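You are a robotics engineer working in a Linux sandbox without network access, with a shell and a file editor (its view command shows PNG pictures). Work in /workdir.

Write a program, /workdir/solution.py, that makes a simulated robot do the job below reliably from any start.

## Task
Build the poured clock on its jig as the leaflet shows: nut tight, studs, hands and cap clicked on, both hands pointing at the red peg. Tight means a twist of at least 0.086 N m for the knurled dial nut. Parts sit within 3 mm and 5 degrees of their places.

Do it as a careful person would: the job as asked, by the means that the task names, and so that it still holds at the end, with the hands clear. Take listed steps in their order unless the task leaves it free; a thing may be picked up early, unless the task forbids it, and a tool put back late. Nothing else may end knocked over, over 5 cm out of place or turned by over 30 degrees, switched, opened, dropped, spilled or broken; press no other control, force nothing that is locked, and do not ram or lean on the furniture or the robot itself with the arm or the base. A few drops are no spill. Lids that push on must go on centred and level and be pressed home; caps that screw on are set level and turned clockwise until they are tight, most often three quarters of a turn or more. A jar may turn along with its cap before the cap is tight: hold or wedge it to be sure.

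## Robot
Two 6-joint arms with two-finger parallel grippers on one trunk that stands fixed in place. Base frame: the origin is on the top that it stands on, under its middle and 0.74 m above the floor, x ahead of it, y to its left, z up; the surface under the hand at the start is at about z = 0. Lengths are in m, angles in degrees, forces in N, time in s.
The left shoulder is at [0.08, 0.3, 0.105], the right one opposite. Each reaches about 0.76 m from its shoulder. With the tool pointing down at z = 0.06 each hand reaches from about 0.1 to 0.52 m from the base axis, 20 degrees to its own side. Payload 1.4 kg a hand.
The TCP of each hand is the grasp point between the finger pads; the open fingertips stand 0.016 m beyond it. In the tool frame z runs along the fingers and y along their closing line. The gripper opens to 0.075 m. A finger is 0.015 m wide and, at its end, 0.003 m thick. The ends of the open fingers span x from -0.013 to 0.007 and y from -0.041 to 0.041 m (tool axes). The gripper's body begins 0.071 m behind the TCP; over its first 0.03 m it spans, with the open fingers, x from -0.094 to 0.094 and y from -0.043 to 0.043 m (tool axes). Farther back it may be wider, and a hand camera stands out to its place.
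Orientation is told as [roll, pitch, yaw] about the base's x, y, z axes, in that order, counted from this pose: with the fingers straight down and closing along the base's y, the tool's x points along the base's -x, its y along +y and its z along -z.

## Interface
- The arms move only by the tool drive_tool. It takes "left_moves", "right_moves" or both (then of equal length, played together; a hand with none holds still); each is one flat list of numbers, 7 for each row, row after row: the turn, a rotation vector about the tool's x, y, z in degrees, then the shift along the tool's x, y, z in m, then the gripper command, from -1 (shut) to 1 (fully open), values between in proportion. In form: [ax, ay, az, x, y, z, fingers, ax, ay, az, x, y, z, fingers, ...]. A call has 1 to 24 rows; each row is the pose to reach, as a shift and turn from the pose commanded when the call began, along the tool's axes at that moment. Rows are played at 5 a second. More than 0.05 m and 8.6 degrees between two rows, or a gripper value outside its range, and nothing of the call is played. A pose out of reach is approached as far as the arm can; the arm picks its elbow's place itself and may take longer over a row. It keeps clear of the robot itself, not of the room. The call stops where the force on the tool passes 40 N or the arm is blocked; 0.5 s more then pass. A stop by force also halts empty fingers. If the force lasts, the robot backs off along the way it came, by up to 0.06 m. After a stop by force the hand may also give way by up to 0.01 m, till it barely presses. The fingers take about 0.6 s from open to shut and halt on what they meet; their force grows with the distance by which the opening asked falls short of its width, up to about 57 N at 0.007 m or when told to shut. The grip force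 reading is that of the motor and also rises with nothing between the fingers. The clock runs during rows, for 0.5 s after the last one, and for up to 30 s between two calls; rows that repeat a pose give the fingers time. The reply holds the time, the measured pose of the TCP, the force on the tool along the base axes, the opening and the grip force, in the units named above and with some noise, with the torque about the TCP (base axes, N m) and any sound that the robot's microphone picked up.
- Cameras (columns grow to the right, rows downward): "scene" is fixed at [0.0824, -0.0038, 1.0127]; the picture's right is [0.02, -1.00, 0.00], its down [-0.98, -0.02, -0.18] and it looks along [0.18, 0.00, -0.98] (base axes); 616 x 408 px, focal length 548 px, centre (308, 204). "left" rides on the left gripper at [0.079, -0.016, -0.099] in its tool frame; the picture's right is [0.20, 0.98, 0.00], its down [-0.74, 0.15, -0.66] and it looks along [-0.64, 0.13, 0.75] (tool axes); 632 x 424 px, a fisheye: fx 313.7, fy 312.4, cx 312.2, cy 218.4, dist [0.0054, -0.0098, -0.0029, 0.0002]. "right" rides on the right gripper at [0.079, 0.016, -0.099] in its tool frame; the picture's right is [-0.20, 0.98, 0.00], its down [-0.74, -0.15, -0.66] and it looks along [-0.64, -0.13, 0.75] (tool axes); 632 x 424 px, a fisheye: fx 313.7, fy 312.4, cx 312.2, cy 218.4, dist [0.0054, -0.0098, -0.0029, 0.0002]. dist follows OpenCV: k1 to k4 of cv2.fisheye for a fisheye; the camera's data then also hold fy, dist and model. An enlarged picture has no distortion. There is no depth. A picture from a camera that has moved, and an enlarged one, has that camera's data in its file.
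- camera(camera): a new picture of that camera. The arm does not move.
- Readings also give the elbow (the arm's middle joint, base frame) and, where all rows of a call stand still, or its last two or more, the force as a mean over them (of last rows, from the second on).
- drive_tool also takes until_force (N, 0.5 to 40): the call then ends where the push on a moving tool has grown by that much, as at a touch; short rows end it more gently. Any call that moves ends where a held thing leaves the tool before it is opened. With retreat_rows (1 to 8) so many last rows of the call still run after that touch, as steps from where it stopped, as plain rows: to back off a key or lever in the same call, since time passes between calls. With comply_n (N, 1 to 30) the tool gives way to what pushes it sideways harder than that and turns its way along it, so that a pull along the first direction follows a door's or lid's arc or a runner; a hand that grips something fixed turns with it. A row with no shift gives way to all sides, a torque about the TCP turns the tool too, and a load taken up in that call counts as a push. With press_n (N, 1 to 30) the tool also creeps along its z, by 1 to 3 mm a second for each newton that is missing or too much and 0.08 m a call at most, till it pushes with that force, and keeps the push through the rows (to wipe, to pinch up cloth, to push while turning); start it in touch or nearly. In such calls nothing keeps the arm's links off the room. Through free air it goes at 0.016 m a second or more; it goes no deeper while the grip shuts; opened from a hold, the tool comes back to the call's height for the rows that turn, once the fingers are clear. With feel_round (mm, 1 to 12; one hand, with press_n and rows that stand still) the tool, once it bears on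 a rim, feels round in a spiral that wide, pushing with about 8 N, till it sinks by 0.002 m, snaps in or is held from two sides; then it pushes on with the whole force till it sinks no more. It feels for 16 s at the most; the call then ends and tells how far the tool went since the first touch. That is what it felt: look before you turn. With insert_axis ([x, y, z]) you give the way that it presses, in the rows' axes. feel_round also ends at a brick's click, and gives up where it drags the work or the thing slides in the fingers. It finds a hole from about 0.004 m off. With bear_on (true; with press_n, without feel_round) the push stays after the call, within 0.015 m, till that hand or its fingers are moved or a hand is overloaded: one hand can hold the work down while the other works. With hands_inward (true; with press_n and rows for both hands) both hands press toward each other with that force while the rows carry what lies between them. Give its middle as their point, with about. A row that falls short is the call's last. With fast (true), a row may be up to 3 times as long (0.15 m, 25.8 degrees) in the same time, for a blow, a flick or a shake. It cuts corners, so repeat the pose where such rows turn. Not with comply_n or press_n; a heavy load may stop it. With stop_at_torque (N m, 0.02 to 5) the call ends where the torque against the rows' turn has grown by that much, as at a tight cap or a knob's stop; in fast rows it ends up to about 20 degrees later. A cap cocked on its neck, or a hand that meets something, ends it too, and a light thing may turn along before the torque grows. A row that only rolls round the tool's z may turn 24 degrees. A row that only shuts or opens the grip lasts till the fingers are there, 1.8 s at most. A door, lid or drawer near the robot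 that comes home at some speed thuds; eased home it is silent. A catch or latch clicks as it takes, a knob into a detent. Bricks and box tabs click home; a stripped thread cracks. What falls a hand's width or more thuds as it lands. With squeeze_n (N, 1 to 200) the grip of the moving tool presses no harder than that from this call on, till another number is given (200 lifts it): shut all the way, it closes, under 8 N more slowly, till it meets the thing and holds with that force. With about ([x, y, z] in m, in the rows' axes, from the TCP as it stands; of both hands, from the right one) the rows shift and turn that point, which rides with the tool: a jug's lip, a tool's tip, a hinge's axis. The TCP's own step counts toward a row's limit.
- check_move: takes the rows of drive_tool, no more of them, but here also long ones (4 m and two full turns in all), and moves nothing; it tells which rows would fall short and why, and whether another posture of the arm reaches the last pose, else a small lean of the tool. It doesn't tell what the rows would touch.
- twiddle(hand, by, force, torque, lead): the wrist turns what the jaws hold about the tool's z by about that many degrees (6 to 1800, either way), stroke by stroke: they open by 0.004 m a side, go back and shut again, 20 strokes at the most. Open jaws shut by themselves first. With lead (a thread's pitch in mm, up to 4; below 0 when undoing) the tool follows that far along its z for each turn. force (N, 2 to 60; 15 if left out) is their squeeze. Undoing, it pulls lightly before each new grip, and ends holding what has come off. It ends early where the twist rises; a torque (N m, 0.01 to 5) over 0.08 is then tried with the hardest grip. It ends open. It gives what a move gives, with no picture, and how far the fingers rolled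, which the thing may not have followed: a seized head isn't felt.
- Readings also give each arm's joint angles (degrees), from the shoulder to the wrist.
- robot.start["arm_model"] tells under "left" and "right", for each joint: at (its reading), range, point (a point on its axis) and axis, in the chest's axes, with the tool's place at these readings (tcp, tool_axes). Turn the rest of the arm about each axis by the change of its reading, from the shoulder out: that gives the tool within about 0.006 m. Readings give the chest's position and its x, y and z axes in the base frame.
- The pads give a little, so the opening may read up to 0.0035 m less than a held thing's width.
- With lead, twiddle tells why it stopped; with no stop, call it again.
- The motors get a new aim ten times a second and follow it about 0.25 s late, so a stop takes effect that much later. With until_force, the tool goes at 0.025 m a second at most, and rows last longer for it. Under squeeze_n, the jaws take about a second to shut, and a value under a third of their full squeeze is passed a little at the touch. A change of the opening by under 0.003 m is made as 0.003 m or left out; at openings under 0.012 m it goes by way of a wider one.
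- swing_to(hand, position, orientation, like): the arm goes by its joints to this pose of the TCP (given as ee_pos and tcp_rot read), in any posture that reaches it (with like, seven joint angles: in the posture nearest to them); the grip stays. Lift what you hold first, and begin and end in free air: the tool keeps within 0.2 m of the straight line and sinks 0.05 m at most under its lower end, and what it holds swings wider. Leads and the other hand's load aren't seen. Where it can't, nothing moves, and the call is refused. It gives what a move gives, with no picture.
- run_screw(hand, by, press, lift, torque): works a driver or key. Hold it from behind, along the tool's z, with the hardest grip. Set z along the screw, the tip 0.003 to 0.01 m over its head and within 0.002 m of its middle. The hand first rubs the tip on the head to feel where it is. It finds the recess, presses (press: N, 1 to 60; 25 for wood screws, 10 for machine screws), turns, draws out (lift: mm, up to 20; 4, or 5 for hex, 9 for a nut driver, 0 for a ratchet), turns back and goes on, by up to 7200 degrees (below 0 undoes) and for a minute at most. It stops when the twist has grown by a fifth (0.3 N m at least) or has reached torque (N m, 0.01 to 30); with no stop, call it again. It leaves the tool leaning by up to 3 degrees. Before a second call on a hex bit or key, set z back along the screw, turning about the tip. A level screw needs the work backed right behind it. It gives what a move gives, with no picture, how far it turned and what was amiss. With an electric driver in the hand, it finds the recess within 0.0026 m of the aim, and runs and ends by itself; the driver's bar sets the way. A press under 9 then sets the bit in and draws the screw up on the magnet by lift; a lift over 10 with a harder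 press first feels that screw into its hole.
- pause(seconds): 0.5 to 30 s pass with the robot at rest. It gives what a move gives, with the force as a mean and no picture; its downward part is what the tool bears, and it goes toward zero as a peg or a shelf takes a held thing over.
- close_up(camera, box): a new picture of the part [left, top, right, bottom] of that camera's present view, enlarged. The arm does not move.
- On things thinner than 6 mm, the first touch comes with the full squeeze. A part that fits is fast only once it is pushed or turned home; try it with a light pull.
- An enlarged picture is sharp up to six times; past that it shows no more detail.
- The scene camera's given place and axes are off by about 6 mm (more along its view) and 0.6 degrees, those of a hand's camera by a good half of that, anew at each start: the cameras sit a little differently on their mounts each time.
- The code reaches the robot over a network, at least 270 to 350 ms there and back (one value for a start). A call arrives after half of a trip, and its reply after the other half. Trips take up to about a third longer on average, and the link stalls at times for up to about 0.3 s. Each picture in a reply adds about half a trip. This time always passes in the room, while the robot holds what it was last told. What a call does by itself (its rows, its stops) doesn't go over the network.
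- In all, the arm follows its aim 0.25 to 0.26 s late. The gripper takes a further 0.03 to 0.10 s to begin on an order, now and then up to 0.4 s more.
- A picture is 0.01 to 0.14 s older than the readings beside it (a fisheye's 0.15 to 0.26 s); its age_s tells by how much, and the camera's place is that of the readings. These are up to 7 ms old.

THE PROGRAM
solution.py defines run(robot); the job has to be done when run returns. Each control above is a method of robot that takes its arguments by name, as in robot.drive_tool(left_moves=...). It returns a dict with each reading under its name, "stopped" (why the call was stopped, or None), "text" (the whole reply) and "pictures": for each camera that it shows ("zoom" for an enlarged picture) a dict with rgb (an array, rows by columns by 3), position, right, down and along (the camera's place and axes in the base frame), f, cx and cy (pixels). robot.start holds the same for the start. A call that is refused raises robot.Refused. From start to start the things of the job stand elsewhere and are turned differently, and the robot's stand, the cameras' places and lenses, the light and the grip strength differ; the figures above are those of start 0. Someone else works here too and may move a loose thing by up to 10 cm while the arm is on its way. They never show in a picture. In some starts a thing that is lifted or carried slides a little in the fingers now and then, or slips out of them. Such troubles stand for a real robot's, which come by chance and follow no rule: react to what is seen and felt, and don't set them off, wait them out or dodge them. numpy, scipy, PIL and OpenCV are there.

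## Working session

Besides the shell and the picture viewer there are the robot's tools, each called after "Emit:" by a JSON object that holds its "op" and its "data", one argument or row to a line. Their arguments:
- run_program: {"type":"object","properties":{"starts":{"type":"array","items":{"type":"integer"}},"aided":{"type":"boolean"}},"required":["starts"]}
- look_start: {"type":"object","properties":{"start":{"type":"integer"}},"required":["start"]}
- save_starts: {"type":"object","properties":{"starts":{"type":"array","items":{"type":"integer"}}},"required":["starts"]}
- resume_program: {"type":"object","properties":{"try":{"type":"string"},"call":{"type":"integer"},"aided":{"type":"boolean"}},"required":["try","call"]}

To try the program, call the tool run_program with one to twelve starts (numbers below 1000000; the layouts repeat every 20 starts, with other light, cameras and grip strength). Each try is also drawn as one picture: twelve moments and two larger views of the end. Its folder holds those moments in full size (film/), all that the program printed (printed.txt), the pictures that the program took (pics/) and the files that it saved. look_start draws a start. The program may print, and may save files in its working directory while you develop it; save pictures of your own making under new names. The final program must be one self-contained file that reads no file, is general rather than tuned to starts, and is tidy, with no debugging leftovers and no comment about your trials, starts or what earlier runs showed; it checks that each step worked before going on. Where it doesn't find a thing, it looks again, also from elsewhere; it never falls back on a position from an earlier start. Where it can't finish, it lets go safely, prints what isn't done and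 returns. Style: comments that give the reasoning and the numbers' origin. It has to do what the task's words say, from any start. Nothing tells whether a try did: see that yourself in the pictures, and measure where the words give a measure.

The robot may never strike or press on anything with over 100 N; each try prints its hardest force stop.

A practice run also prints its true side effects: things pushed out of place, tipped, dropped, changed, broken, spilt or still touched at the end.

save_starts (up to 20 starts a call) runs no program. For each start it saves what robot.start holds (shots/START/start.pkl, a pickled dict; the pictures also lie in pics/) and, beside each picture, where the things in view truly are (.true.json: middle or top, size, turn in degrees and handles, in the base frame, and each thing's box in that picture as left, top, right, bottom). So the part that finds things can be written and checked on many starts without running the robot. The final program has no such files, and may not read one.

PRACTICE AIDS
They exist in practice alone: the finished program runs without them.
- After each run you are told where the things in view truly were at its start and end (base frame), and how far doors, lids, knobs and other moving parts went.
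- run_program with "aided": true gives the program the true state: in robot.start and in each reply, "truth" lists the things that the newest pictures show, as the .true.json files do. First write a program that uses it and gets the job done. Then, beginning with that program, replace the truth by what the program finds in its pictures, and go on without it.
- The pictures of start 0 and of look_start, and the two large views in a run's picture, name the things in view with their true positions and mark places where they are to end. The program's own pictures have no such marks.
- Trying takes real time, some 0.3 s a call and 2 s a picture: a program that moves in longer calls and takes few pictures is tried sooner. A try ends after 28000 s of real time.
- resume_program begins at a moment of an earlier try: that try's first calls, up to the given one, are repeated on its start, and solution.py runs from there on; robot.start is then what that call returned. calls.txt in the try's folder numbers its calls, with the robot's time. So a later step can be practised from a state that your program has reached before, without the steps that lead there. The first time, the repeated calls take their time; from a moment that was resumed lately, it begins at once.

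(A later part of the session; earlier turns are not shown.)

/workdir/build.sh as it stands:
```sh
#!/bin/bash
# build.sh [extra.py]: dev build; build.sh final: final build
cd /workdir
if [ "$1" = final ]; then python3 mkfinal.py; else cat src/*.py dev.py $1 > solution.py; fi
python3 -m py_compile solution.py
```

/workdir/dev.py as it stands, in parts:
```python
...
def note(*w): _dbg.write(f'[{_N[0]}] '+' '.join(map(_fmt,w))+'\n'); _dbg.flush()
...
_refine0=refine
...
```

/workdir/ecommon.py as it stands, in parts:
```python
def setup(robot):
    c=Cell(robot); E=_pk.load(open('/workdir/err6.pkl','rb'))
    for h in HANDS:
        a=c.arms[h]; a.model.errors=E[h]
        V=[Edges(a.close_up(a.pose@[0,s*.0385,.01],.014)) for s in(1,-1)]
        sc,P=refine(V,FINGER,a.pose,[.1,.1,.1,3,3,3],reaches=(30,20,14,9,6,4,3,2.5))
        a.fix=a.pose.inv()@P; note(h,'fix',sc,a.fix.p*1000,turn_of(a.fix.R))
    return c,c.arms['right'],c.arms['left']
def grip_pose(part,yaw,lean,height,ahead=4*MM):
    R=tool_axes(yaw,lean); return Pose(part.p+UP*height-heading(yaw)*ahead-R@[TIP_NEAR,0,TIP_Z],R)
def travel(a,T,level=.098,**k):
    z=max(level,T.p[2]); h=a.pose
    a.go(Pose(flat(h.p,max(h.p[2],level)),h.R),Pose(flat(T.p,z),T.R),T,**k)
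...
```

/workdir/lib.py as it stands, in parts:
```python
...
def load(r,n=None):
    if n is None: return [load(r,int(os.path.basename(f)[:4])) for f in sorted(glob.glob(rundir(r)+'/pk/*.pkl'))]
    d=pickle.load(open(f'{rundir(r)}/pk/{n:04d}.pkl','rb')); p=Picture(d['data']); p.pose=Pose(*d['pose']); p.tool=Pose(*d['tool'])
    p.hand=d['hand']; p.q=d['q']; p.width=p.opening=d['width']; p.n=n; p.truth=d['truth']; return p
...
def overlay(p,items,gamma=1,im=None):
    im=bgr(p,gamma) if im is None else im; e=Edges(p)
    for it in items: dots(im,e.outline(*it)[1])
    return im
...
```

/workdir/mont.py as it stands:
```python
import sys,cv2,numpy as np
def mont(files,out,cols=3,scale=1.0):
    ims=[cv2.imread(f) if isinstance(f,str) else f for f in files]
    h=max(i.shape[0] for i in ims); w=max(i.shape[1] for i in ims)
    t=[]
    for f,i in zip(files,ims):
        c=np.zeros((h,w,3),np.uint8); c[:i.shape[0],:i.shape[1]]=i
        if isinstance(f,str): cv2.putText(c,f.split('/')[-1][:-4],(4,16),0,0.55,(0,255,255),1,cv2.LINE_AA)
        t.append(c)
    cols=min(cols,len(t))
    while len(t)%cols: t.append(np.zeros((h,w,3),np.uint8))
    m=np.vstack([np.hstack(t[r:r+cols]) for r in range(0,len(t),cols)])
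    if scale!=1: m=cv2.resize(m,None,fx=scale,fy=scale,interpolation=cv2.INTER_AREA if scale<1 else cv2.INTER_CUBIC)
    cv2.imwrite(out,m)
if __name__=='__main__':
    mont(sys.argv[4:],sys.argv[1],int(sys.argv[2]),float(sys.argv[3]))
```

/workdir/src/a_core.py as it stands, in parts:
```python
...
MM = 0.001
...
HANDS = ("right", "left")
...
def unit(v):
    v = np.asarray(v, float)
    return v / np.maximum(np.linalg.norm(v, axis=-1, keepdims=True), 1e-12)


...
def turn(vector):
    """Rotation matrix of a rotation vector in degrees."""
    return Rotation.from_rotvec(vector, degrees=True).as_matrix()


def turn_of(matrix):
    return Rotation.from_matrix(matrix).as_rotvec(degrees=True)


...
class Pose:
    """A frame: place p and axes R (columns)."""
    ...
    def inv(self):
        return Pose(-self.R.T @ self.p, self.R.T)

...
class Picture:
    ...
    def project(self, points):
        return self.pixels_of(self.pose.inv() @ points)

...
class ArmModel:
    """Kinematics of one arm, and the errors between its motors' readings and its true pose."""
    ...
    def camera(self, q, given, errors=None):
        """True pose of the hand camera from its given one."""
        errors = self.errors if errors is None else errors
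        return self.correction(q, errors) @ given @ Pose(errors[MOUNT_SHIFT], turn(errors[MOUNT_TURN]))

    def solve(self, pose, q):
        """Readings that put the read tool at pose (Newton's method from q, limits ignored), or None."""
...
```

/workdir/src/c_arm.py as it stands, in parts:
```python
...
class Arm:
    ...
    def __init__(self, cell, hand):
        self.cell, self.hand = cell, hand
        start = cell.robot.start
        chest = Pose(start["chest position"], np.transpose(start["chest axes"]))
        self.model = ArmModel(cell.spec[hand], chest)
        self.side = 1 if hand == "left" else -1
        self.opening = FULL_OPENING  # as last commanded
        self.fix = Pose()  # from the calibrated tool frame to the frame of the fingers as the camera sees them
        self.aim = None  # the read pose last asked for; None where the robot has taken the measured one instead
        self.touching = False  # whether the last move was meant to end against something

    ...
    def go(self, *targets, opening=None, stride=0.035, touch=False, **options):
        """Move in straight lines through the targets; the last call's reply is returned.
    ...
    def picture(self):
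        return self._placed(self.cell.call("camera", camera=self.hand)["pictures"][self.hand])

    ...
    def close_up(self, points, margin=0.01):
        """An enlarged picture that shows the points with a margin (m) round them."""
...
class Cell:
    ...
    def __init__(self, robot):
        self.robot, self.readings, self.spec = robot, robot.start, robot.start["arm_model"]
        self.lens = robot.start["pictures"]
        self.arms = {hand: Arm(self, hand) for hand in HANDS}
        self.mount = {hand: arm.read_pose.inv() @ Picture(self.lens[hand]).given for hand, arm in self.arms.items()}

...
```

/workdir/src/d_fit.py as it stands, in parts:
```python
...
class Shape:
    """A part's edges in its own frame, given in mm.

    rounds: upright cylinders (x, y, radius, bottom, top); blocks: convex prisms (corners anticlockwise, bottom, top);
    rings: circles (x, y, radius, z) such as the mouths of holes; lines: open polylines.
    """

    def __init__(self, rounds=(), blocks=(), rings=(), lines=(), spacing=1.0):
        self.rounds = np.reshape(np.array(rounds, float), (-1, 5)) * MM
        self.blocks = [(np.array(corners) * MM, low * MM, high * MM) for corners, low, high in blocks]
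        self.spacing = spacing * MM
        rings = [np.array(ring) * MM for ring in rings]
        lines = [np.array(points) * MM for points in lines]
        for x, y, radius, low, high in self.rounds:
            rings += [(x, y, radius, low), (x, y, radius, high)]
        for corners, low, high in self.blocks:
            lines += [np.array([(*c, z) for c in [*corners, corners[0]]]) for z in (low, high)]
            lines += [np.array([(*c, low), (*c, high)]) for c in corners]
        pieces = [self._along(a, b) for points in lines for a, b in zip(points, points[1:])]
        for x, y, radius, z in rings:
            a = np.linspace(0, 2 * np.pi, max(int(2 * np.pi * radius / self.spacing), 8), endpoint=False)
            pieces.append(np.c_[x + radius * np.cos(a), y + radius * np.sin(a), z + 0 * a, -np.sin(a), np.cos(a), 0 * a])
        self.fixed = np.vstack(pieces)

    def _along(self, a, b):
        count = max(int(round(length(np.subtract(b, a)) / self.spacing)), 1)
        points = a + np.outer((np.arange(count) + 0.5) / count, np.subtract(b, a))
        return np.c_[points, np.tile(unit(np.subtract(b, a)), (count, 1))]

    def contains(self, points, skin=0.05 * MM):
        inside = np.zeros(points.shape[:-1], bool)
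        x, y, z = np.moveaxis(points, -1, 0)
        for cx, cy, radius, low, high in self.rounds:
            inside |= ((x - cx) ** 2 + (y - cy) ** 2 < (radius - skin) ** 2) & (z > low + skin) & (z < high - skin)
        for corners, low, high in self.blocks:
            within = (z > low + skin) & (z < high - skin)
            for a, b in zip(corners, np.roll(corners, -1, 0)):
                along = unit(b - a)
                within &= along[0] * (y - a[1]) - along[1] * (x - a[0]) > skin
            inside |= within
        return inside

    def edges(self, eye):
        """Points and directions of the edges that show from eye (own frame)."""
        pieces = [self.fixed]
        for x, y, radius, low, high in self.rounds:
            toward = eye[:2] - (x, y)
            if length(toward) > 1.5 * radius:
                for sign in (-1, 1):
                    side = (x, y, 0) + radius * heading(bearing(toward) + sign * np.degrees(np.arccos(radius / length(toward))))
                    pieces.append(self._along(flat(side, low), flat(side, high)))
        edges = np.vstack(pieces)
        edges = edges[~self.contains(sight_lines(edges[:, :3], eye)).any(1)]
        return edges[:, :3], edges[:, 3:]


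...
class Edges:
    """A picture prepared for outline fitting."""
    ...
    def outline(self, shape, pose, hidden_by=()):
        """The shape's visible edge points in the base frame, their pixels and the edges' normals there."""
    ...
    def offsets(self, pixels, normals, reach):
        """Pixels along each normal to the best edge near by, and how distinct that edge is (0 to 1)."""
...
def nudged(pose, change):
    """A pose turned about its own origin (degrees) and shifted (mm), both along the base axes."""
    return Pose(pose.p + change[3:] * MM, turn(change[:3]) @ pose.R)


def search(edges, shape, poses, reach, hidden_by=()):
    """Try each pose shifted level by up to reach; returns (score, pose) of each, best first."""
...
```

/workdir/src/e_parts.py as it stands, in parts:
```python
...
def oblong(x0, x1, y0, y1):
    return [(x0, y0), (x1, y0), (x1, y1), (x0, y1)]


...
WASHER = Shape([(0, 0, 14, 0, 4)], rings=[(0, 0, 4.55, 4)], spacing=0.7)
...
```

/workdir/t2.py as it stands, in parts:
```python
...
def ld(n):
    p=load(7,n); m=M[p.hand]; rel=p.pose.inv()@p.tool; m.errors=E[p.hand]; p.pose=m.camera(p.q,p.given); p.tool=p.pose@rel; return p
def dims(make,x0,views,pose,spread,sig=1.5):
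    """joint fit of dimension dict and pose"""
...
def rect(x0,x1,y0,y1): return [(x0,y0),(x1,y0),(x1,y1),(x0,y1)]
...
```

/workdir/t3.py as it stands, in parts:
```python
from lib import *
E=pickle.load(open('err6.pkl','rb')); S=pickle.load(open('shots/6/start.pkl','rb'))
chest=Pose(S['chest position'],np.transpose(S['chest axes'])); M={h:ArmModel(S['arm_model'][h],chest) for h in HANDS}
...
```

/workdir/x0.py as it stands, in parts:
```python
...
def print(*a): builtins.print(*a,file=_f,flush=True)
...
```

View /workdir/v/a.png

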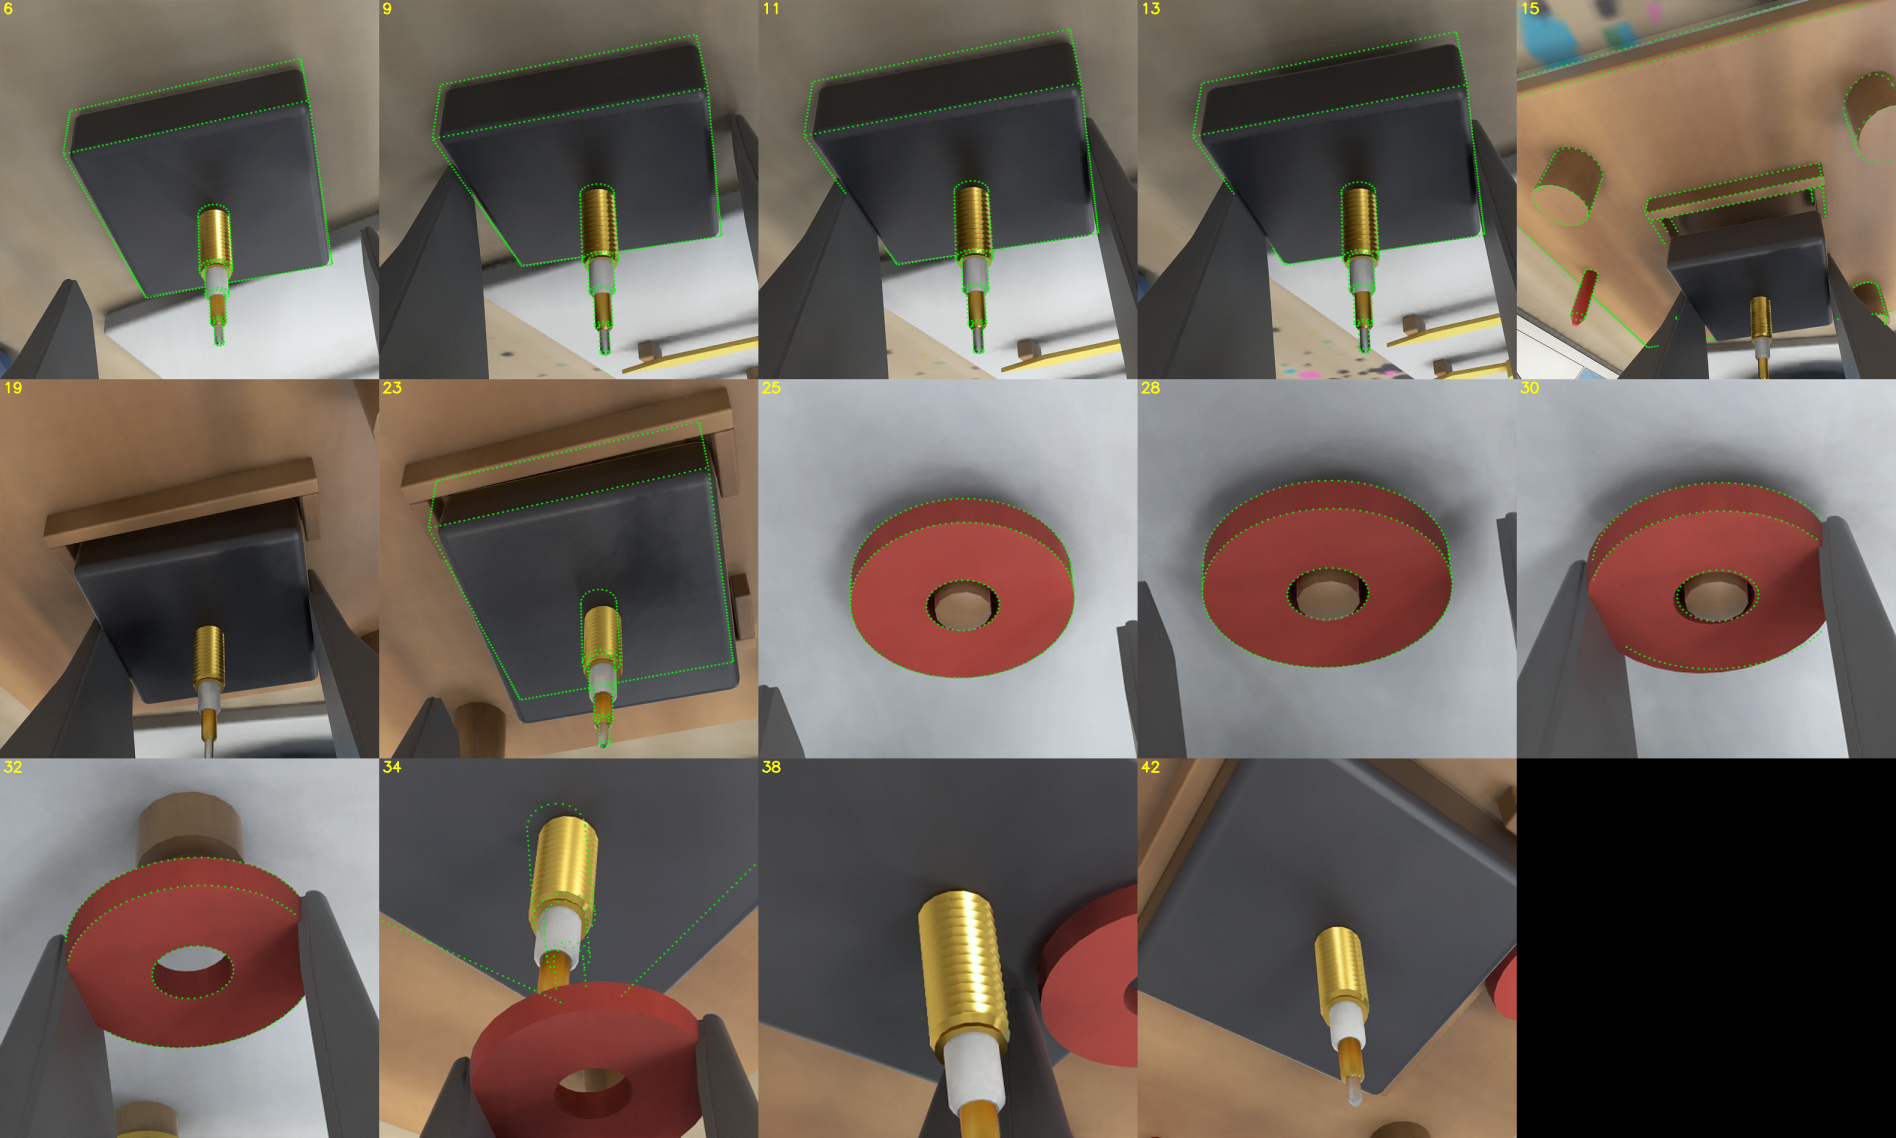

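```bash
cd /workdir && python3 - <<'EOF'
import json,glob
for s in (6,8,19,2):
  for f in glob.glob(f'shots/{s}/**/*scene.true.json',recursive=True):
    d=json.load(open(f)); d=d if isinstance(d,list) else d.get('things',d)
    for t in d:
        if s==6 or 'movement' in t['name']: print({k:v for k,v in t.items() if k not in('box',)} if 'shirt' not in t['name'] and 'shorts' not in t['name'] else '')
EOF
cat > t6.py <<'EOF'
from t2 import *
def sq(a,z): return [(-a,-a,z),(a,-a,z),(a,a,z),(-a,a,z),(-a,-a,z)]
def make(a,z0,h,z1,z2,z3,z4,r1,r2,r3,r4,hb): return Shape([(0,0,r1,hb,z1),(0,0,r2,z1,z2),(0,0,r3,z2,z3),(0,0,r4,z3,z4)],[(rect(-a,a,-a,a),z0,h)],spacing=.7)
x0=dict(a=27.5,z0=.5,h=15.5,hb=16,z1=34,z2=41.5,z3=49,z4=55,r1=4,r2=2.75,r3=1.85,r4=1)
ims=[]
for V in ([load(10,6),load(10,9)],[ld(20),ld(23)],[load(10,6),load(10,9),ld(20),ld(23)]):
    V=[Edges(p) for p in V]
    sh,pose=dims(make,x0,V,Pose([.3705,-.417,0],turn([0,0,-14.5])),np.array([0,0,2,3,3,1.]),sig=.5)
    if len(V)==2: ims+=[overlay(v.picture,[(sh,pose)],.6) for v in V]
mont(ims,'v/a.png',2,1.3)
EOF
python3 t6.py
```

```text
{'name': 'clock jig', 'centre': [0.312, -0.003, 0.023], 'size': [0.15, 0.18, 0.046], 'yaw': -90.0, 'tilt': 0, 'foot_top_z': [0.0, 0.046]}
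{'name': 'clock movement', 'centre': [0.369, -0.418, 0.027], 'size': [0.056, 0.056, 0.054], 'yaw': -15.0, 'tilt': 0, 'foot_top_z': [0.0, 0.055]}
{'name': 'rubber washer', 'centre': [0.307, -0.253, 0.018], 'size': [0.028, 0.028, 0.004], 'yaw': -90.0, 'tilt': 0, 'foot_top_z': [0.016, 0.02]}
{'name': 'poured clock face', 'centre': [0.308, 0.227, 0.034], 'size': [0.18, 0.18, 0.005], 'yaw': -99.0, 'tilt': 0, 'foot_top_z': [0.031, 0.036]}
{'name': 'knurled dial nut', 'centre': [0.252, -0.338, 0.013], 'size': [0.022, 0.022, 0.008], 'yaw': -90.0, 'tilt': 0, 'foot_top_z': [0.009, 0.017]}
{'name': 'hour stud', 'centre': [0.247, -0.158, 0.02], 'size': [0.014, 0.014, 0.014], 'yaw': -90.0, 'tilt': 0, 'foot_top_z': [0.013, 0.027]}
{'name': 'hour stud', 'centre': [0.247, -0.2, 0.02], 'size': [0.014, 0.014, 0.014], 'yaw': -90.0, 'tilt': 0, 'foot_top_z': [0.013, 0.027]}
{'name': 'hour stud', 'centre': [0.247, -0.242, 0.02], 'size': [0.014, 0.014, 0.014], 'yaw': -90.0, 'tilt': 0, 'foot_top_z': [0.013, 0.027]}
{'name': 'hour stud', 'centre': [0.247, -0.284, 0.02], 'size': [0.014, 0.014, 0.014], 'yaw': -90.0, 'tilt': 0, 'foot_top_z': [0.013, 0.027]}
{'name': 'short hour hand', 'centre': [0.391, -0.253, 0.02], 'size': [0.015, 0.054, 0.008], 'yaw': -90.0, 'tilt': 0, 'foot_top_z': [0.016, 0.024]}
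{'name': 'long minute hand', 'centre': [0.377, -0.308, 0.02], 'size': [0.015, 0.076, 0.008], 'yaw': -90.0, 'tilt': 0, 'foot_top_z': [0.016, 0.024]}
{'name': 'centre cap', 'centre': [0.291, -0.302, 0.014], 'size': [0.012, 0.012, 0.01], 'yaw': 52.0, 'tilt': 0, 'foot_top_z': [0.009, 0.019]}
{'name': 'clock parts board', 'centre': [0.327, -0.253, 0.011], 'size': [0.26, 0.21, 0.022], 'yaw': -90.0, 'tilt': 0, 'foot_top_z': [0.0, 0.022]}
{'name': 'clock face board', 'centre': [0.308, 0.227, 0.016], 'size': [0.22, 0.21, 0.031], 'yaw': -99.0, 'tilt': 0, 'foot_top_z': [0.0, 0.031]}


{'name': 'clock movement', 'centre': [0.366, -0.18, 0.036], 'size': [0.056, 0.056, 0.054], 'yaw': 77.0, 'tilt': 0, 'foot_top_z': [0.009, 0.064]}
{'name': 'clock movement', 'centre': [0.357, -0.121, 0.036], 'size': [0.056, 0.056, 0.054], 'yaw': -90.0, 'tilt': 0, 'foot_top_z': [0.009, 0.064]}
{'name': 'clock movement', 'centre': [0.357, -0.171, 0.036], 'size': [0.056, 0.056, 0.054], 'yaw': -90.0, 'tilt': 0, 'foot_top_z': [0.009, 0.064]}
{'a': 27.28, 'z0': 0.52, 'h': 15.44, 'hb': 16.74, 'z1': 34.43, 'z2': 41.38, 'z3': 48.89, 'z4': 54.3, 'r1': 3.73, 'r2': 2.87, 'r3': 1.46, 'r4': 0.72} [ 369.84 -418.24    1.12] [  0.     0.   -15.37] 0.69
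{'a': 26.81, 'z0': 1.63, 'h': 15.53, 'hb': 17.1, 'z1': 33.04, 'z2': 41.73, 'z3': 48.53, 'z4': 54.41, 'r1': 3.92, 'r2': 2.69, 'r3': 1.81, 'r4': 0.49} [ 369.28 -416.99    2.3 ] [  0.     0.   -15.45] 0.64
{'a': 27.46, 'z0': 1.63, 'h': 14.88, 'hb': 16.52, 'z1': 34.25, 'z2': 41.49, 'z3': 48.82, 'z4': 54.08, 'r1': 3.9, 'r2': 2.74, 'r3': 1.85, 'r4': 0.7} [ 370.15 -417.81    1.09] [  0.    0.  -15.3] 0.73
```

View /workdir/v/a.png

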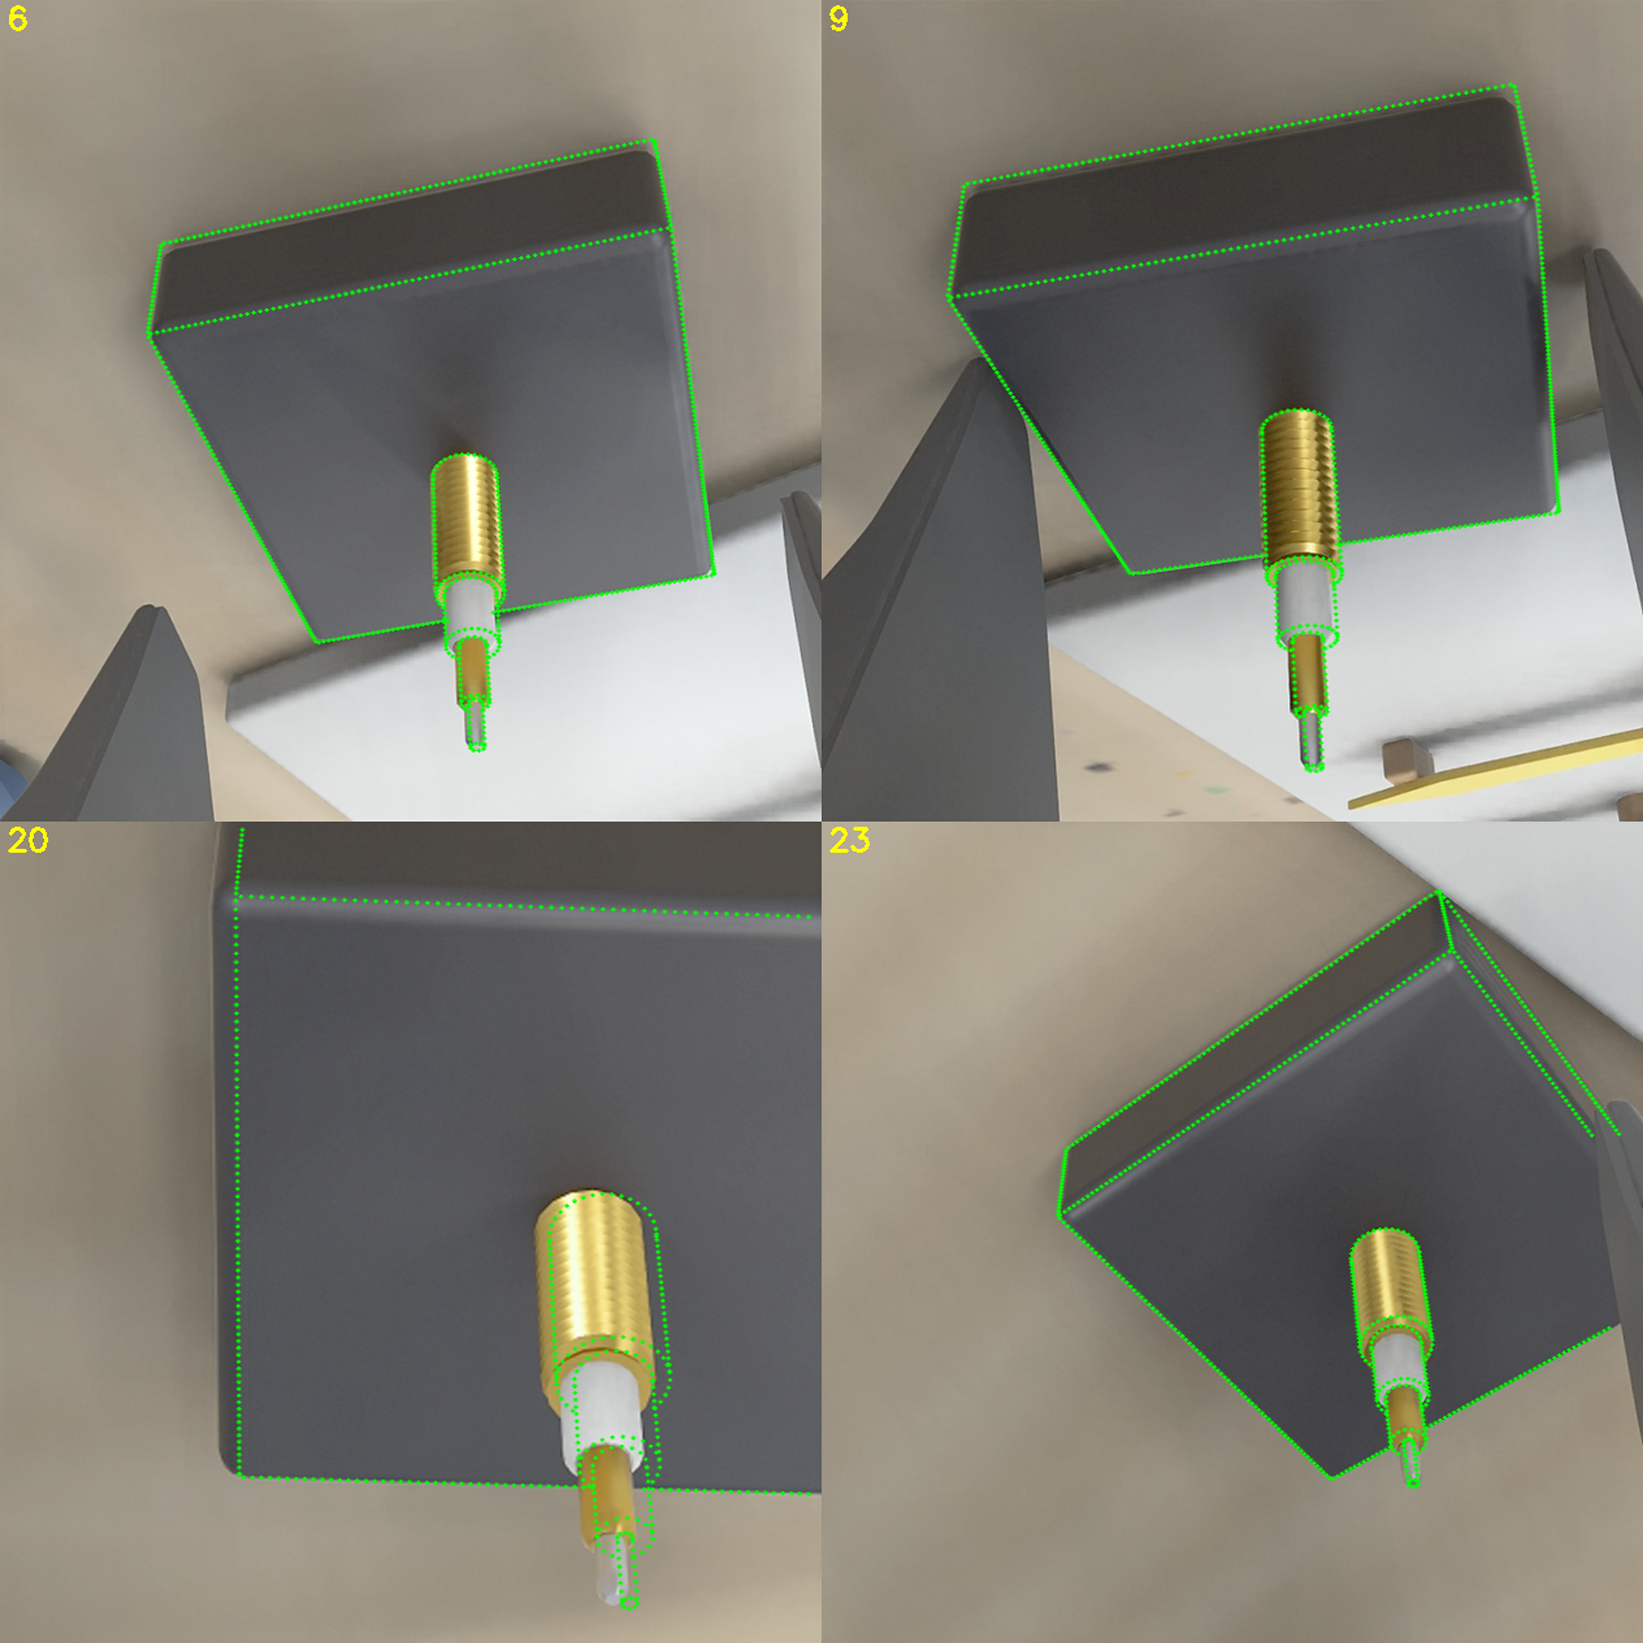

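```bash
cd /workdir && cat > e7.py <<'EOF'
exec(open('/workdir/ecommon.py').read())
def run(robot):
    c,R,L=setup(robot); W=Pose([.3083,-.252,.016]); D=[]
    G=grip_pose(W,20,15,.014); travel(R,G)
    def at(d,r=(0,0,0)):
        R.touching=True; R.go(Pose(G.p+np.array(d)*MM,turn(r)@G.R))
        e=Edges(R.close_up(W.p,.018)); P=search(e,WASHER,[W],.003)[0][1]; sc,P=_refine0([e],WASHER,P,(0,0,0,3,3,0)); sc2,P2=_refine0([e],WASHER,P,(0,0,0,3,3,3))
        note(d,r,R.q,(P.p-W.p)*1000,(P2.p-W.p)*1000,sc)
    for y in (5,4,3,2,1,0,-1,-2,-5,-4,-3,-2,-1,0,1,2,5): at((0,y,0))
    for x in (5,0,-5,0): at((x,5,0))
    for z in (5,0,-5,0): at((0,5,z))
    for r in (5,0,-5,0): at((0,5,0),(0,0,r))
    for r in (5,0,-5,0): at((0,5,0),(r,0,0))
    for r in (5,0,-5,0): at((0,5,0),(0,r,0))
    for y in (40,0,-40,0,40,0,-40,0): at((0,y,0))
EOF
./build.sh e7.py
```

```text
(no output)
```

Emit:
{"op": "run_program", "data": {
  "starts": [6]
}}

```text
start 6: the program ran to its end; ended at 86 s after 95 calls; force stops 0; side effects: none; picture: runs/011_start6/film.png
truly, at the start (base frame, m): clock jig middle [0.312, -0.003, 0.023], turned -90.0 degrees; clock movement middle [0.369, -0.418, 0.027], turned -15.0 degrees; rubber washer middle [0.307, -0.253, 0.018], turned -90.0 degrees; poured clock face middle [0.308, 0.227, 0.034], turned -99.0 degrees; knurled dial nut middle [0.252, -0.338, 0.013], turned -90.0 degrees; hour stud middle [0.247, -0.158, 0.02], turned -90.0 degrees; hour stud middle [0.247, -0.2, 0.02], turned -90.0 degrees; hour stud middle [0.247, -0.242, 0.02], turned -90.0 degrees; hour stud middle [0.247, -0.284, 0.02], turned -90.0 degrees; short hour hand middle [0.391, -0.253, 0.02], turned -90.0 degrees; long minute hand middle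 [0.377, -0.308, 0.02], turned -90.0 degrees; centre cap middle [0.291, -0.302, 0.014], turned 52.0 degrees; clock parts board middle [0.327, -0.253, 0.011], turned -90.0 degrees; clock face board middle [0.308, 0.227, 0.016], turned -99.0 degrees; purple t-shirt middle [0.568, 0.397, 0.035], its own corners (two of the hem, then the upper outer ends) [[0.649, 0.392, 0.002], [0.573, 0.374, 0.001], [0.552, 0.495, 0.001], [0.629, 0.324, 0.003]], the middle of its top edge [0.476, 0.45, 0.002], 17% lying open; pair of blue shorts middle [0.583, -0.434, 0.034], its own corners (two of the hem, then the upper outer ends) [[0.629, -0.444, 0.001], [0.62, -0.315, 0.001], [0.516, -0.316, 0.006], [0.49, -0.464, 0.002]], the middle of its top edge [0.563, -0.358, 0.001], 18% lying open
truly, at the end (base frame, m): clock jig middle [0.312, -0.003, 0.023], turned -90.0 degrees; clock movement middle [0.369, -0.418, 0.027], turned -15.0 degrees; rubber washer middle [0.307, -0.253, 0.018], turned -90.0 degrees; poured clock face middle [0.308, 0.227, 0.034], turned -99.0 degrees; knurled dial nut middle [0.252, -0.338, 0.013], turned -90.0 degrees; hour stud middle [0.247, -0.158, 0.02], turned -90.0 degrees; hour stud middle [0.247, -0.2, 0.02], turned -90.0 degrees; hour stud middle [0.247, -0.242, 0.02], turned -90.0 degrees; hour stud middle [0.247, -0.284, 0.02], turned -90.0 degrees; short hour hand middle [0.391, -0.253, 0.02], turned -90.0 degrees; long minute hand middle [0.377, -0.308, 0.02], turned -90.0 degrees; centre cap middle [0.291, -0.302, 0.014], turned 52.0 degrees; clock parts board middle [0.327, -0.253, 0.011], turned -90.0 degrees; clock face board middle [0.308, 0.227, 0.016], turned -99.0 degrees; purple t-shirt middle [0.568, 0.397, 0.035], its own corners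 (two of the hem, then the upper outer ends) [[0.649, 0.392, 0.002], [0.573, 0.374, 0.001], [0.552, 0.495, 0.001], [0.629, 0.324, 0.003]], the middle of its top edge [0.476, 0.45, 0.002], 17% lying open; pair of blue shorts middle [0.583, -0.434, 0.034], its own corners (two of the hem, then the upper outer ends) [[0.629, -0.444, 0.001], [0.62, -0.315, 0.001], [0.516, -0.316, 0.006], [0.49, -0.464, 0.002]], the middle of its top edge [0.563, -0.358, 0.001], 18% lying open
```

```bash
cd /workdir && cat runs/011*/dbg.txt
```

```text
[2]   fit FINGER [1, 2] 0.90 [ 398.26 -297.31  132.33] [  0.13 177.11  -2.03] d [ 0.82  1.08 -0.2 ]
[2] right fix 0.90 [-0.81  1.09  0.22] [ 0.08 -0.01 -0.05]
[4]   fit FINGER [3, 4] 0.93 [398.64 298.41 134.03] [  -0.38 -179.38   -0.38] d [-0.5   0.57  1.34]
[4] left fix 0.93 [ 0.52  0.57 -1.33] [-0.07  0.    0.05]
[7] (0, 5, 0) (0, 0, 0) [ 10.4  -4.  126.   46.   86.   -9.1] [-0.32  0.32  0.  ] [-0.06  0.36 -0.28] 0.98
[9] (0, 4, 0) (0, 0, 0) [ 10.3  -3.9 126.   45.9  86.   -9.1] [-0.2  -0.27 -0.  ] [-0.04 -0.25 -0.16] 0.98
[11] (0, 3, 0) (0, 0, 0) [ 10.2  -3.8 126.   45.9  86.   -9.1] [ 0.01 -0.8   0.  ] [-0.04 -0.81  0.05] 0.98
[13] (0, 2, 0) (0, 0, 0) [ 10.   -3.8 126.   45.8  86.   -9.2] [-0.34 -1.05  0.  ] [-0.26 -1.04 -0.08] 0.98
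[15] (0, 1, 0) (0, 0, 0) [  9.7  -3.7 126.   45.8  86.   -9.4] [ 0.05 -0.84  0.  ] [ 0.08 -0.83 -0.03] 0.98
[17] (0, 0, 0) (0, 0, 0) [  9.7  -3.7 126.   45.8  86.   -9.4] [ 0.01 -0.82  0.  ] [ 0.05 -0.81 -0.05] 0.98
[19] (0, -1, 0) (0, 0, 0) [  9.4  -3.7 126.   45.8  86.   -9.7] [ 0.29 -0.89  0.  ] [ 0.13 -0.92  0.16] 0.98
[21] (0, -2, 0) (0, 0, 0) [  9.1  -3.8 126.   45.8  85.9  -9.9] [ 0.35 -0.87  0.  ] [ 0.16 -0.9   0.19] 0.98
[23] (0, -5, 0) (0, 0, 0) [  8.5  -3.7 126.   45.8  85.9 -10.5] [ 0.01 -0.76 -0.  ] [ 0.09 -0.75 -0.09] 0.98
[25] (0, -4, 0) (0, 0, 0) [  8.7  -3.8 126.   45.8  85.9 -10.5] [ 0.06 -0.05  0.  ] [-0.   -0.06  0.06] 0.98
[27] (0, -3, 0) (0, 0, 0) [  8.8  -3.8 126.   45.8  85.9 -10.5] [-0.02  0.49  0.  ] [-0.26  0.44  0.25] 0.98
[29] (0, -2, 0) (0, 0, 0) [  9.1  -3.8 126.   45.8  85.9 -10.4] [-0.14  0.44  0.  ] [-0.27  0.41  0.13] 0.98
[31] (0, -1, 0) (0, 0, 0) [  9.1  -3.8 126.   45.8  85.9 -10.4] [-0.14  0.4  -0.  ] [-0.27  0.38  0.14] 0.98
[33] (0, 0, 0) (0, 0, 0) [  9.3  -3.6 126.   45.7  85.9 -10.2] [-0.03  0.45  0.  ] [-0.2   0.42  0.18] 0.98
[35] (0, 1, 0) (0, 0, 0) [  9.7  -3.6 126.   45.7  85.9  -9.9] [-0.15  0.43  0.  ] [-0.22  0.42  0.06] 0.98
[37] (0, 2, 0) (0, 0, 0) [  9.9  -3.6 126.   45.7  85.9  -9.7] [0.23 0.46 0.  ] [-0.07  0.42  0.32] 0.98
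[39] (0, 5, 0) (0, 0, 0) [ 10.5  -3.6 125.9  45.7  85.9  -9.1] [-0.2   0.01  0.  ] [-0.21  0.01  0.01] 0.98
[41] (5, 5, 0) (0, 0, 0) [ 10.3  -2.5 125.   45.7  85.9  -9.1] [ 0.61 -0.65  0.  ] [ 0.45 -0.67  0.17] 0.98
[43] (0, 5, 0) (0, 0, 0) [ 10.5  -3.4 125.9  45.6  85.9  -9. ] [0.17 0.13 0.  ] [0.09 0.12 0.08] 0.98
[45] (-5, 5, 0) (0, 0, 0) [ 10.7  -4.4 126.9  45.6  85.9  -8.9] [ 0.32  0.06 -0.  ] [-0.18  0.01  0.51] 0.98
[47] (0, 5, 0) (0, 0, 0) [ 10.6  -3.6 126.   45.6  85.9  -8.9] [ 0.28 -0.35  0.  ] [ 0.17 -0.36  0.11] 0.98
[49] (0, 5, 5) (0, 0, 0) [ 10.6  -3.8 125.2  46.6  85.9  -8.9] [ 0.06 -0.14 -0.  ] [-0.2  -0.17  0.28] 0.98
[51] (0, 5, 0) (0, 0, 0) [ 10.6  -3.7 125.8  45.8  85.9  -8.9] [-0.22 -0.21  0.  ] [-0.32 -0.22  0.1 ] 0.98
[53] (0, 5, -5) (0, 0, 0) [ 10.5  -3.2 126.7  44.5  85.9  -8.9] [ 0.08 -0.65  0.  ] [-0.1  -0.66  0.16] 0.98
[55] (0, 5, 0) (0, 0, 0) [ 10.5  -3.4 126.1  45.3  85.9  -8.9] [ 0.52 -0.47 -0.  ] [-0.   -0.51  0.58] 0.98
[57] (0, 5, 0) (0, 0, 5) [ 10.6  -3.3 125.7  45.6  85.2 -13.2] [-0.17  0.02  0.  ] [-0.27 -0.    0.11] 0.98
[59] (0, 5, 0) (0, 0, 0) [ 10.5  -3.3 125.7  45.7  85.7  -9.1] [ 0.06 -1.01 -0.  ] [-0.03 -1.02  0.09] 0.98
[61] (0, 5, 0) (0, 0, -5) [ 10.8  -3.4 125.7  45.6  87.4  -4. ] [ 0.25 -0.36  0.  ] [-0.04 -0.36  0.31] 0.98
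[63] (0, 5, 0) (0, 0, 0) [ 10.6  -3.3 125.7  45.7  86.2  -8.8] [ 0.13 -0.59  0.  ] [-0.19 -0.62  0.34] 0.98
[65] (0, 5, 0) (5, 0, 0) [  7.4  -4.2 126.9  44.7  80.8 -10.3] [1.35 0.15 0.  ] [0.68 0.09 0.72] 0.96
[67] (0, 5, 0) (0, 0, 0) [ 10.4  -3.6 125.9  45.3  85.8  -9.2] [0.25 0.08 0.  ] [0.02 0.05 0.24] 0.98
[69] (0, 5, 0) (-5, 0, 0) [ 13.6  -2.4 124.8  46.6  91.   -7.5] [ 0.06 -0.59  0.  ] [ 0.17 -0.58 -0.11] 0.98
[71] (0, 5, 0) (0, 0, 0) [ 10.6  -3.2 125.7  45.9  86.2  -8.9] [ 0.08 -0.29 -0.  ] [-0.22 -0.32  0.31] 0.98
[73] (0, 5, 0) (0, 5, 0) [  9.9   0.8 121.5  50.5  85.1  -9.2] [ 0.31 -1.07 -0.  ] [ 0.26 -1.07  0.06] 0.98
[75] (0, 5, 0) (0, 0, 0) [ 10.4  -3.3 125.6  46.   85.7  -9.1] [0.04 0.22 0.  ] [-0.16  0.2   0.21] 0.98
[77] (0, 5, 0) (0, -5, 0) [ 11.1  -7.7 130.2  41.   86.9  -9. ] [-0.13  0.08  0.  ] [-0.42  0.05  0.26] 0.98
[79] (0, 5, 0) (0, 0, 0) [ 10.6  -3.4 125.7  45.8  86.4  -8.9] [ 0.11 -0.81  0.  ] [-0.03 -0.82  0.14] 0.98
[81] (0, 40, 0) (0, 0, 0) [ 17.7  -1.8 124.2  45.5  87.4  -2.2] [-0.08 -0.46 -0.  ] [ 0.01 -0.48 -0.09] 0.98
[83] (0, 0, 0) (0, 0, 0) [  9.6  -3.5 125.8  45.6  86.2  -9.6] [-0.1 -0.   0. ] [-0.12 -0.    0.02] 0.98
[85] (0, -40, 0) (0, 0, 0) [  0.7  -4.2 126.5  46.4  83.9 -18.2] [ 0.37 -0.25  0.  ] [ 0.02 -0.42  0.38] 0.94
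[87] (0, 0, 0) (0, 0, 0) [  9.4  -3.7 126.3  45.7  85.4 -10.2] [ 0.24 -0.95 -0.  ] [ 0.09 -0.98  0.15] 0.98
[89] (0, 40, 0) (0, 0, 0) [ 18.1  -1.6 124.   45.6  87.9  -1.8] [ 0.37 -1.01  0.  ] [ 0.23 -0.97  0.15] 0.98
[91] (0, 0, 0) (0, 0, 0) [  9.5  -3.6 125.9  45.6  86.   -9.7] [ 0.19 -0.14  0.  ] [-0.32 -0.19  0.56] 0.98
[93] (0, -40, 0) (0, 0, 0) [  0.6  -4.4 126.7  46.1  84.  -18. ] [-0.16  0.03  0.  ] [-0.25 -0.01  0.09] 0.97
[95] (0, 0, 0) (0, 0, 0) [  9.4  -3.7 126.2  45.9  85.6 -10.2] [-0.02 -0.77  0.  ] [-0.15 -0.79  0.13] 0.98
```

```bash
cd /workdir && python3 - <<'EOF'
s=open('src/d_fit.py').read()
s=s.replace('''    rings: circles (x, y, radius, z) such as the mouths of holes; lines: open polylines.
    """

    def __init__(self, rounds=(), blocks=(), rings=(), lines=(), spacing=1.0):''','''    rings: circles (x, y, radius, z) such as the mouths of holes; lines: open polylines;
    cushion: a square box with rounded edges (half width, height, radius), of which only the outline shows clearly.
    """

    def __init__(self, rounds=(), blocks=(), rings=(), lines=(), cushion=None, spacing=1.0):''')
s=s.replace('''        self.fixed = np.vstack(pieces)
''','''        self.fixed = np.vstack(pieces)
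        self.rounding = 0.0
        if cushion:
            half, height, self.rounding = np.array(cushion) * MM
            self.core = np.array([[-half, -half, 0], [half, half, height]]) + [[self.rounding], [-self.rounding]]
            ends = np.array(list(itertools.product(*self.core.T)))
            self.spine = np.vstack([self._along(a, b) for a, b in itertools.combinations(ends, 2) if sum(a != b) == 1])
''')
s=s.replace('''            inside |= within
        return inside
''','''            inside |= within
        if self.rounding:
            inside |= np.linalg.norm(points - np.clip(points, *self.core), axis=-1) < self.rounding - skin
        return inside
''')
s=s.replace('''        edges = np.vstack(pieces)
        edges = edges[~self''','''        if self.rounding:
            out = self.rounding * unit(np.cross(self.spine[:, 3:], eye - self.spine[:, :3]))
            pieces += [self.spine + sign * np.c_[out, 0 * out] for sign in (1, -1)]
        edges = np.vstack(pieces)
        edges = edges[~self''')
open('src/d_fit.py','w').write(s)
EOF
cat > dims.py <<'EOF'
from lib import *
E=pickle.load(open('err6.pkl','rb')); S=pickle.load(open('shots/6/start.pkl','rb'))
chest=Pose(S['chest position'],np.transpose(S['chest axes'])); M={h:ArmModel(S['arm_model'][h],chest) for h in HANDS}
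def ld(n):
    p=load(7,n); m=M[p.hand]; rel=p.pose.inv()@p.tool; m.errors=E[p.hand]; p.pose=m.camera(p.q,p.given); p.tool=p.pose@rel; return p
def dims(make,x0,pics,poses,spread,sig=.5,reach=.003,hidden=lambda P:()):
    """dims shared, a pose per view"""
    V=[Edges(p) for p in pics]; x=dict(x0); keys=list(x); nk=len(keys); spread=np.array(spread,float)
    if isinstance(poses,Pose): poses=[poses]*len(V)
    first=[search(v,make(**x),[p],reach)[0][1] for v,p in zip(V,poses)]; state=np.zeros(nk+6*len(V))
    for reach in (9,7,5,4,3,2.5,2.5,2.5):
        x={k:x0[k]+sig*s for k,s in zip(keys,state)}; sh=make(**x); rows=[]
        poses=[nudged(f,state[nk+6*i:nk+6*i+6]*spread) for i,f in enumerate(first)]
        for i,(e,pose) in enumerate(zip(V,poses)):
            pts,pix,nor=e.outline(sh,pose,hidden(pose)); off,w=e.offsets(pix,nor,reach); J=np.zeros((len(pts),len(state)))
            for j,k in enumerate(keys):
                s2=make(**{**x,k:x[k]+0.01}); p2=pose@s2.edges(pose.inv()@e.picture.pose.p)[0]
                d=np.linalg.norm(pts[:,None]-p2[None],axis=2); m=d.argmin(1); ok=d.min(1)<0.03e-3
                J[:,j]=sig*ok*np.sum((e.picture.project(p2[m])-pix)*nor,1)/0.01
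            for j,b in enumerate(np.diag(spread)):
                m=np.radians(np.cross(b[:3],pts-pose.p))+b[3:]*MM; J[:,nk+6*i+j]=100*np.sum((e.picture.project(pts+0.01*m)-pix)*nor,1)
            rows.append(np.c_[J,off,w])
        rows=np.vstack(rows); J,off,w=rows[:,:-2],rows[:,-2],rows[:,-1]; st=np.zeros(J.shape[1])
        for _ in range(6):
            t=w/(1+((off-J@st)/(0.3*reach))**2)**2/4; st=np.linalg.solve(J.T*t@J+np.eye(len(st)),J.T*t@off-state)
        state+=st
    print({k:round(float(v),2) for k,v in x.items()})
    for p,P in zip(pics,poses): print('   ',p.n,P.p*1000,turn_of(P.R))
    return [overlay(p,[(sh,P,hidden(P))],.6) for p,P in zip(pics,poses)]
EOF
cat > t6.py <<'EOF'
from dims import *
def make(h,rr,z1,z2,z3,z4,r1,r2,r3,r4): return Shape([(0,0,r1,h,z1),(0,0,r2,z1,z2),(0,0,r3,z2,z3),(0,0,r4,z3,z4)],cushion=(28,h,rr),spacing=.7)
x0=dict(h=16,rr=2,z1=34,z2=41.5,z3=49,z4=54.3,r1=4,r2=2.75,r3=1.85,r4=1)
ims=dims(make,x0,[load(10,6),load(10,9),ld(20),ld(23)],Pose([.3705,-.417,0],turn([0,0,-15])),[.2,.2,1,2,2,.7])
def jig(a,b,h,o,i,g,zn,px,pr,pz,gx,gz,gr):
        bl=[(oblong(-a,a,-b,b),0,h)]
        for s in(1,-1):
            bl.append((oblong(-o,o,*sorted((s*i,s*o))),h,zn))
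            for t in(1,-1): bl.append((oblong(*sorted((t*i,t*o)),*sorted((s*g,s*i))),h,zn))
        return Shape([(s*px,t*px,pr,h,pz) for s in(1,-1) for t in(1,-1)]+[(gx,0,gr,h,gz)],bl,spacing=1.5)
ims+=dims(jig,dict(a=90,b=75,h=16,o=32.8,i=29,g=14,zn=24,px=50,pr=8,pz=36,gx=79.5,gz=41,gr=3),[ld(26),ld(29),ld(32)],Pose([.313,-.0025,0]),[.2,.2,1,2,2,.7])
mont(ims,'v/a.png',3,1)
EOF
python3 t6.py
```

```text
{'h': 16.08, 'rr': 2.47, 'z1': 34.23, 'z2': 41.63, 'z3': 48.8, 'z4': 54.12, 'r1': 3.98, 'r2': 2.73, 'r3': 1.76, 'r4': 1.0}
    6 [ 370.85 -416.53   -0.34] [  0.13   0.03 -15.25]
    9 [ 370.43 -417.65    0.34] [  0.2   -0.08 -15.2 ]
    20 [ 371.43 -418.28   -0.58] [  0.06   0.09 -15.41]
    23 [ 371.29 -418.8    -0.76] [  0.17  -0.06 -15.45]
{'a': 90.31, 'b': 74.9, 'h': 16.15, 'o': 32.98, 'i': 29.18, 'g': 14.12, 'zn': 24.0, 'px': 50.37, 'pr': 7.81, 'pz': 36.28, 'gx': 79.77, 'gz': 41.06, 'gr': 2.98}
    26 [312.95  -2.59   0.4 ] [-0.03  0.14  0.1 ]
    29 [312.71  -2.26   0.56] [-0.06 -0.06  0.23]
    32 [312.62  -2.5    0.01] [-0.01  0.    0.24]
```

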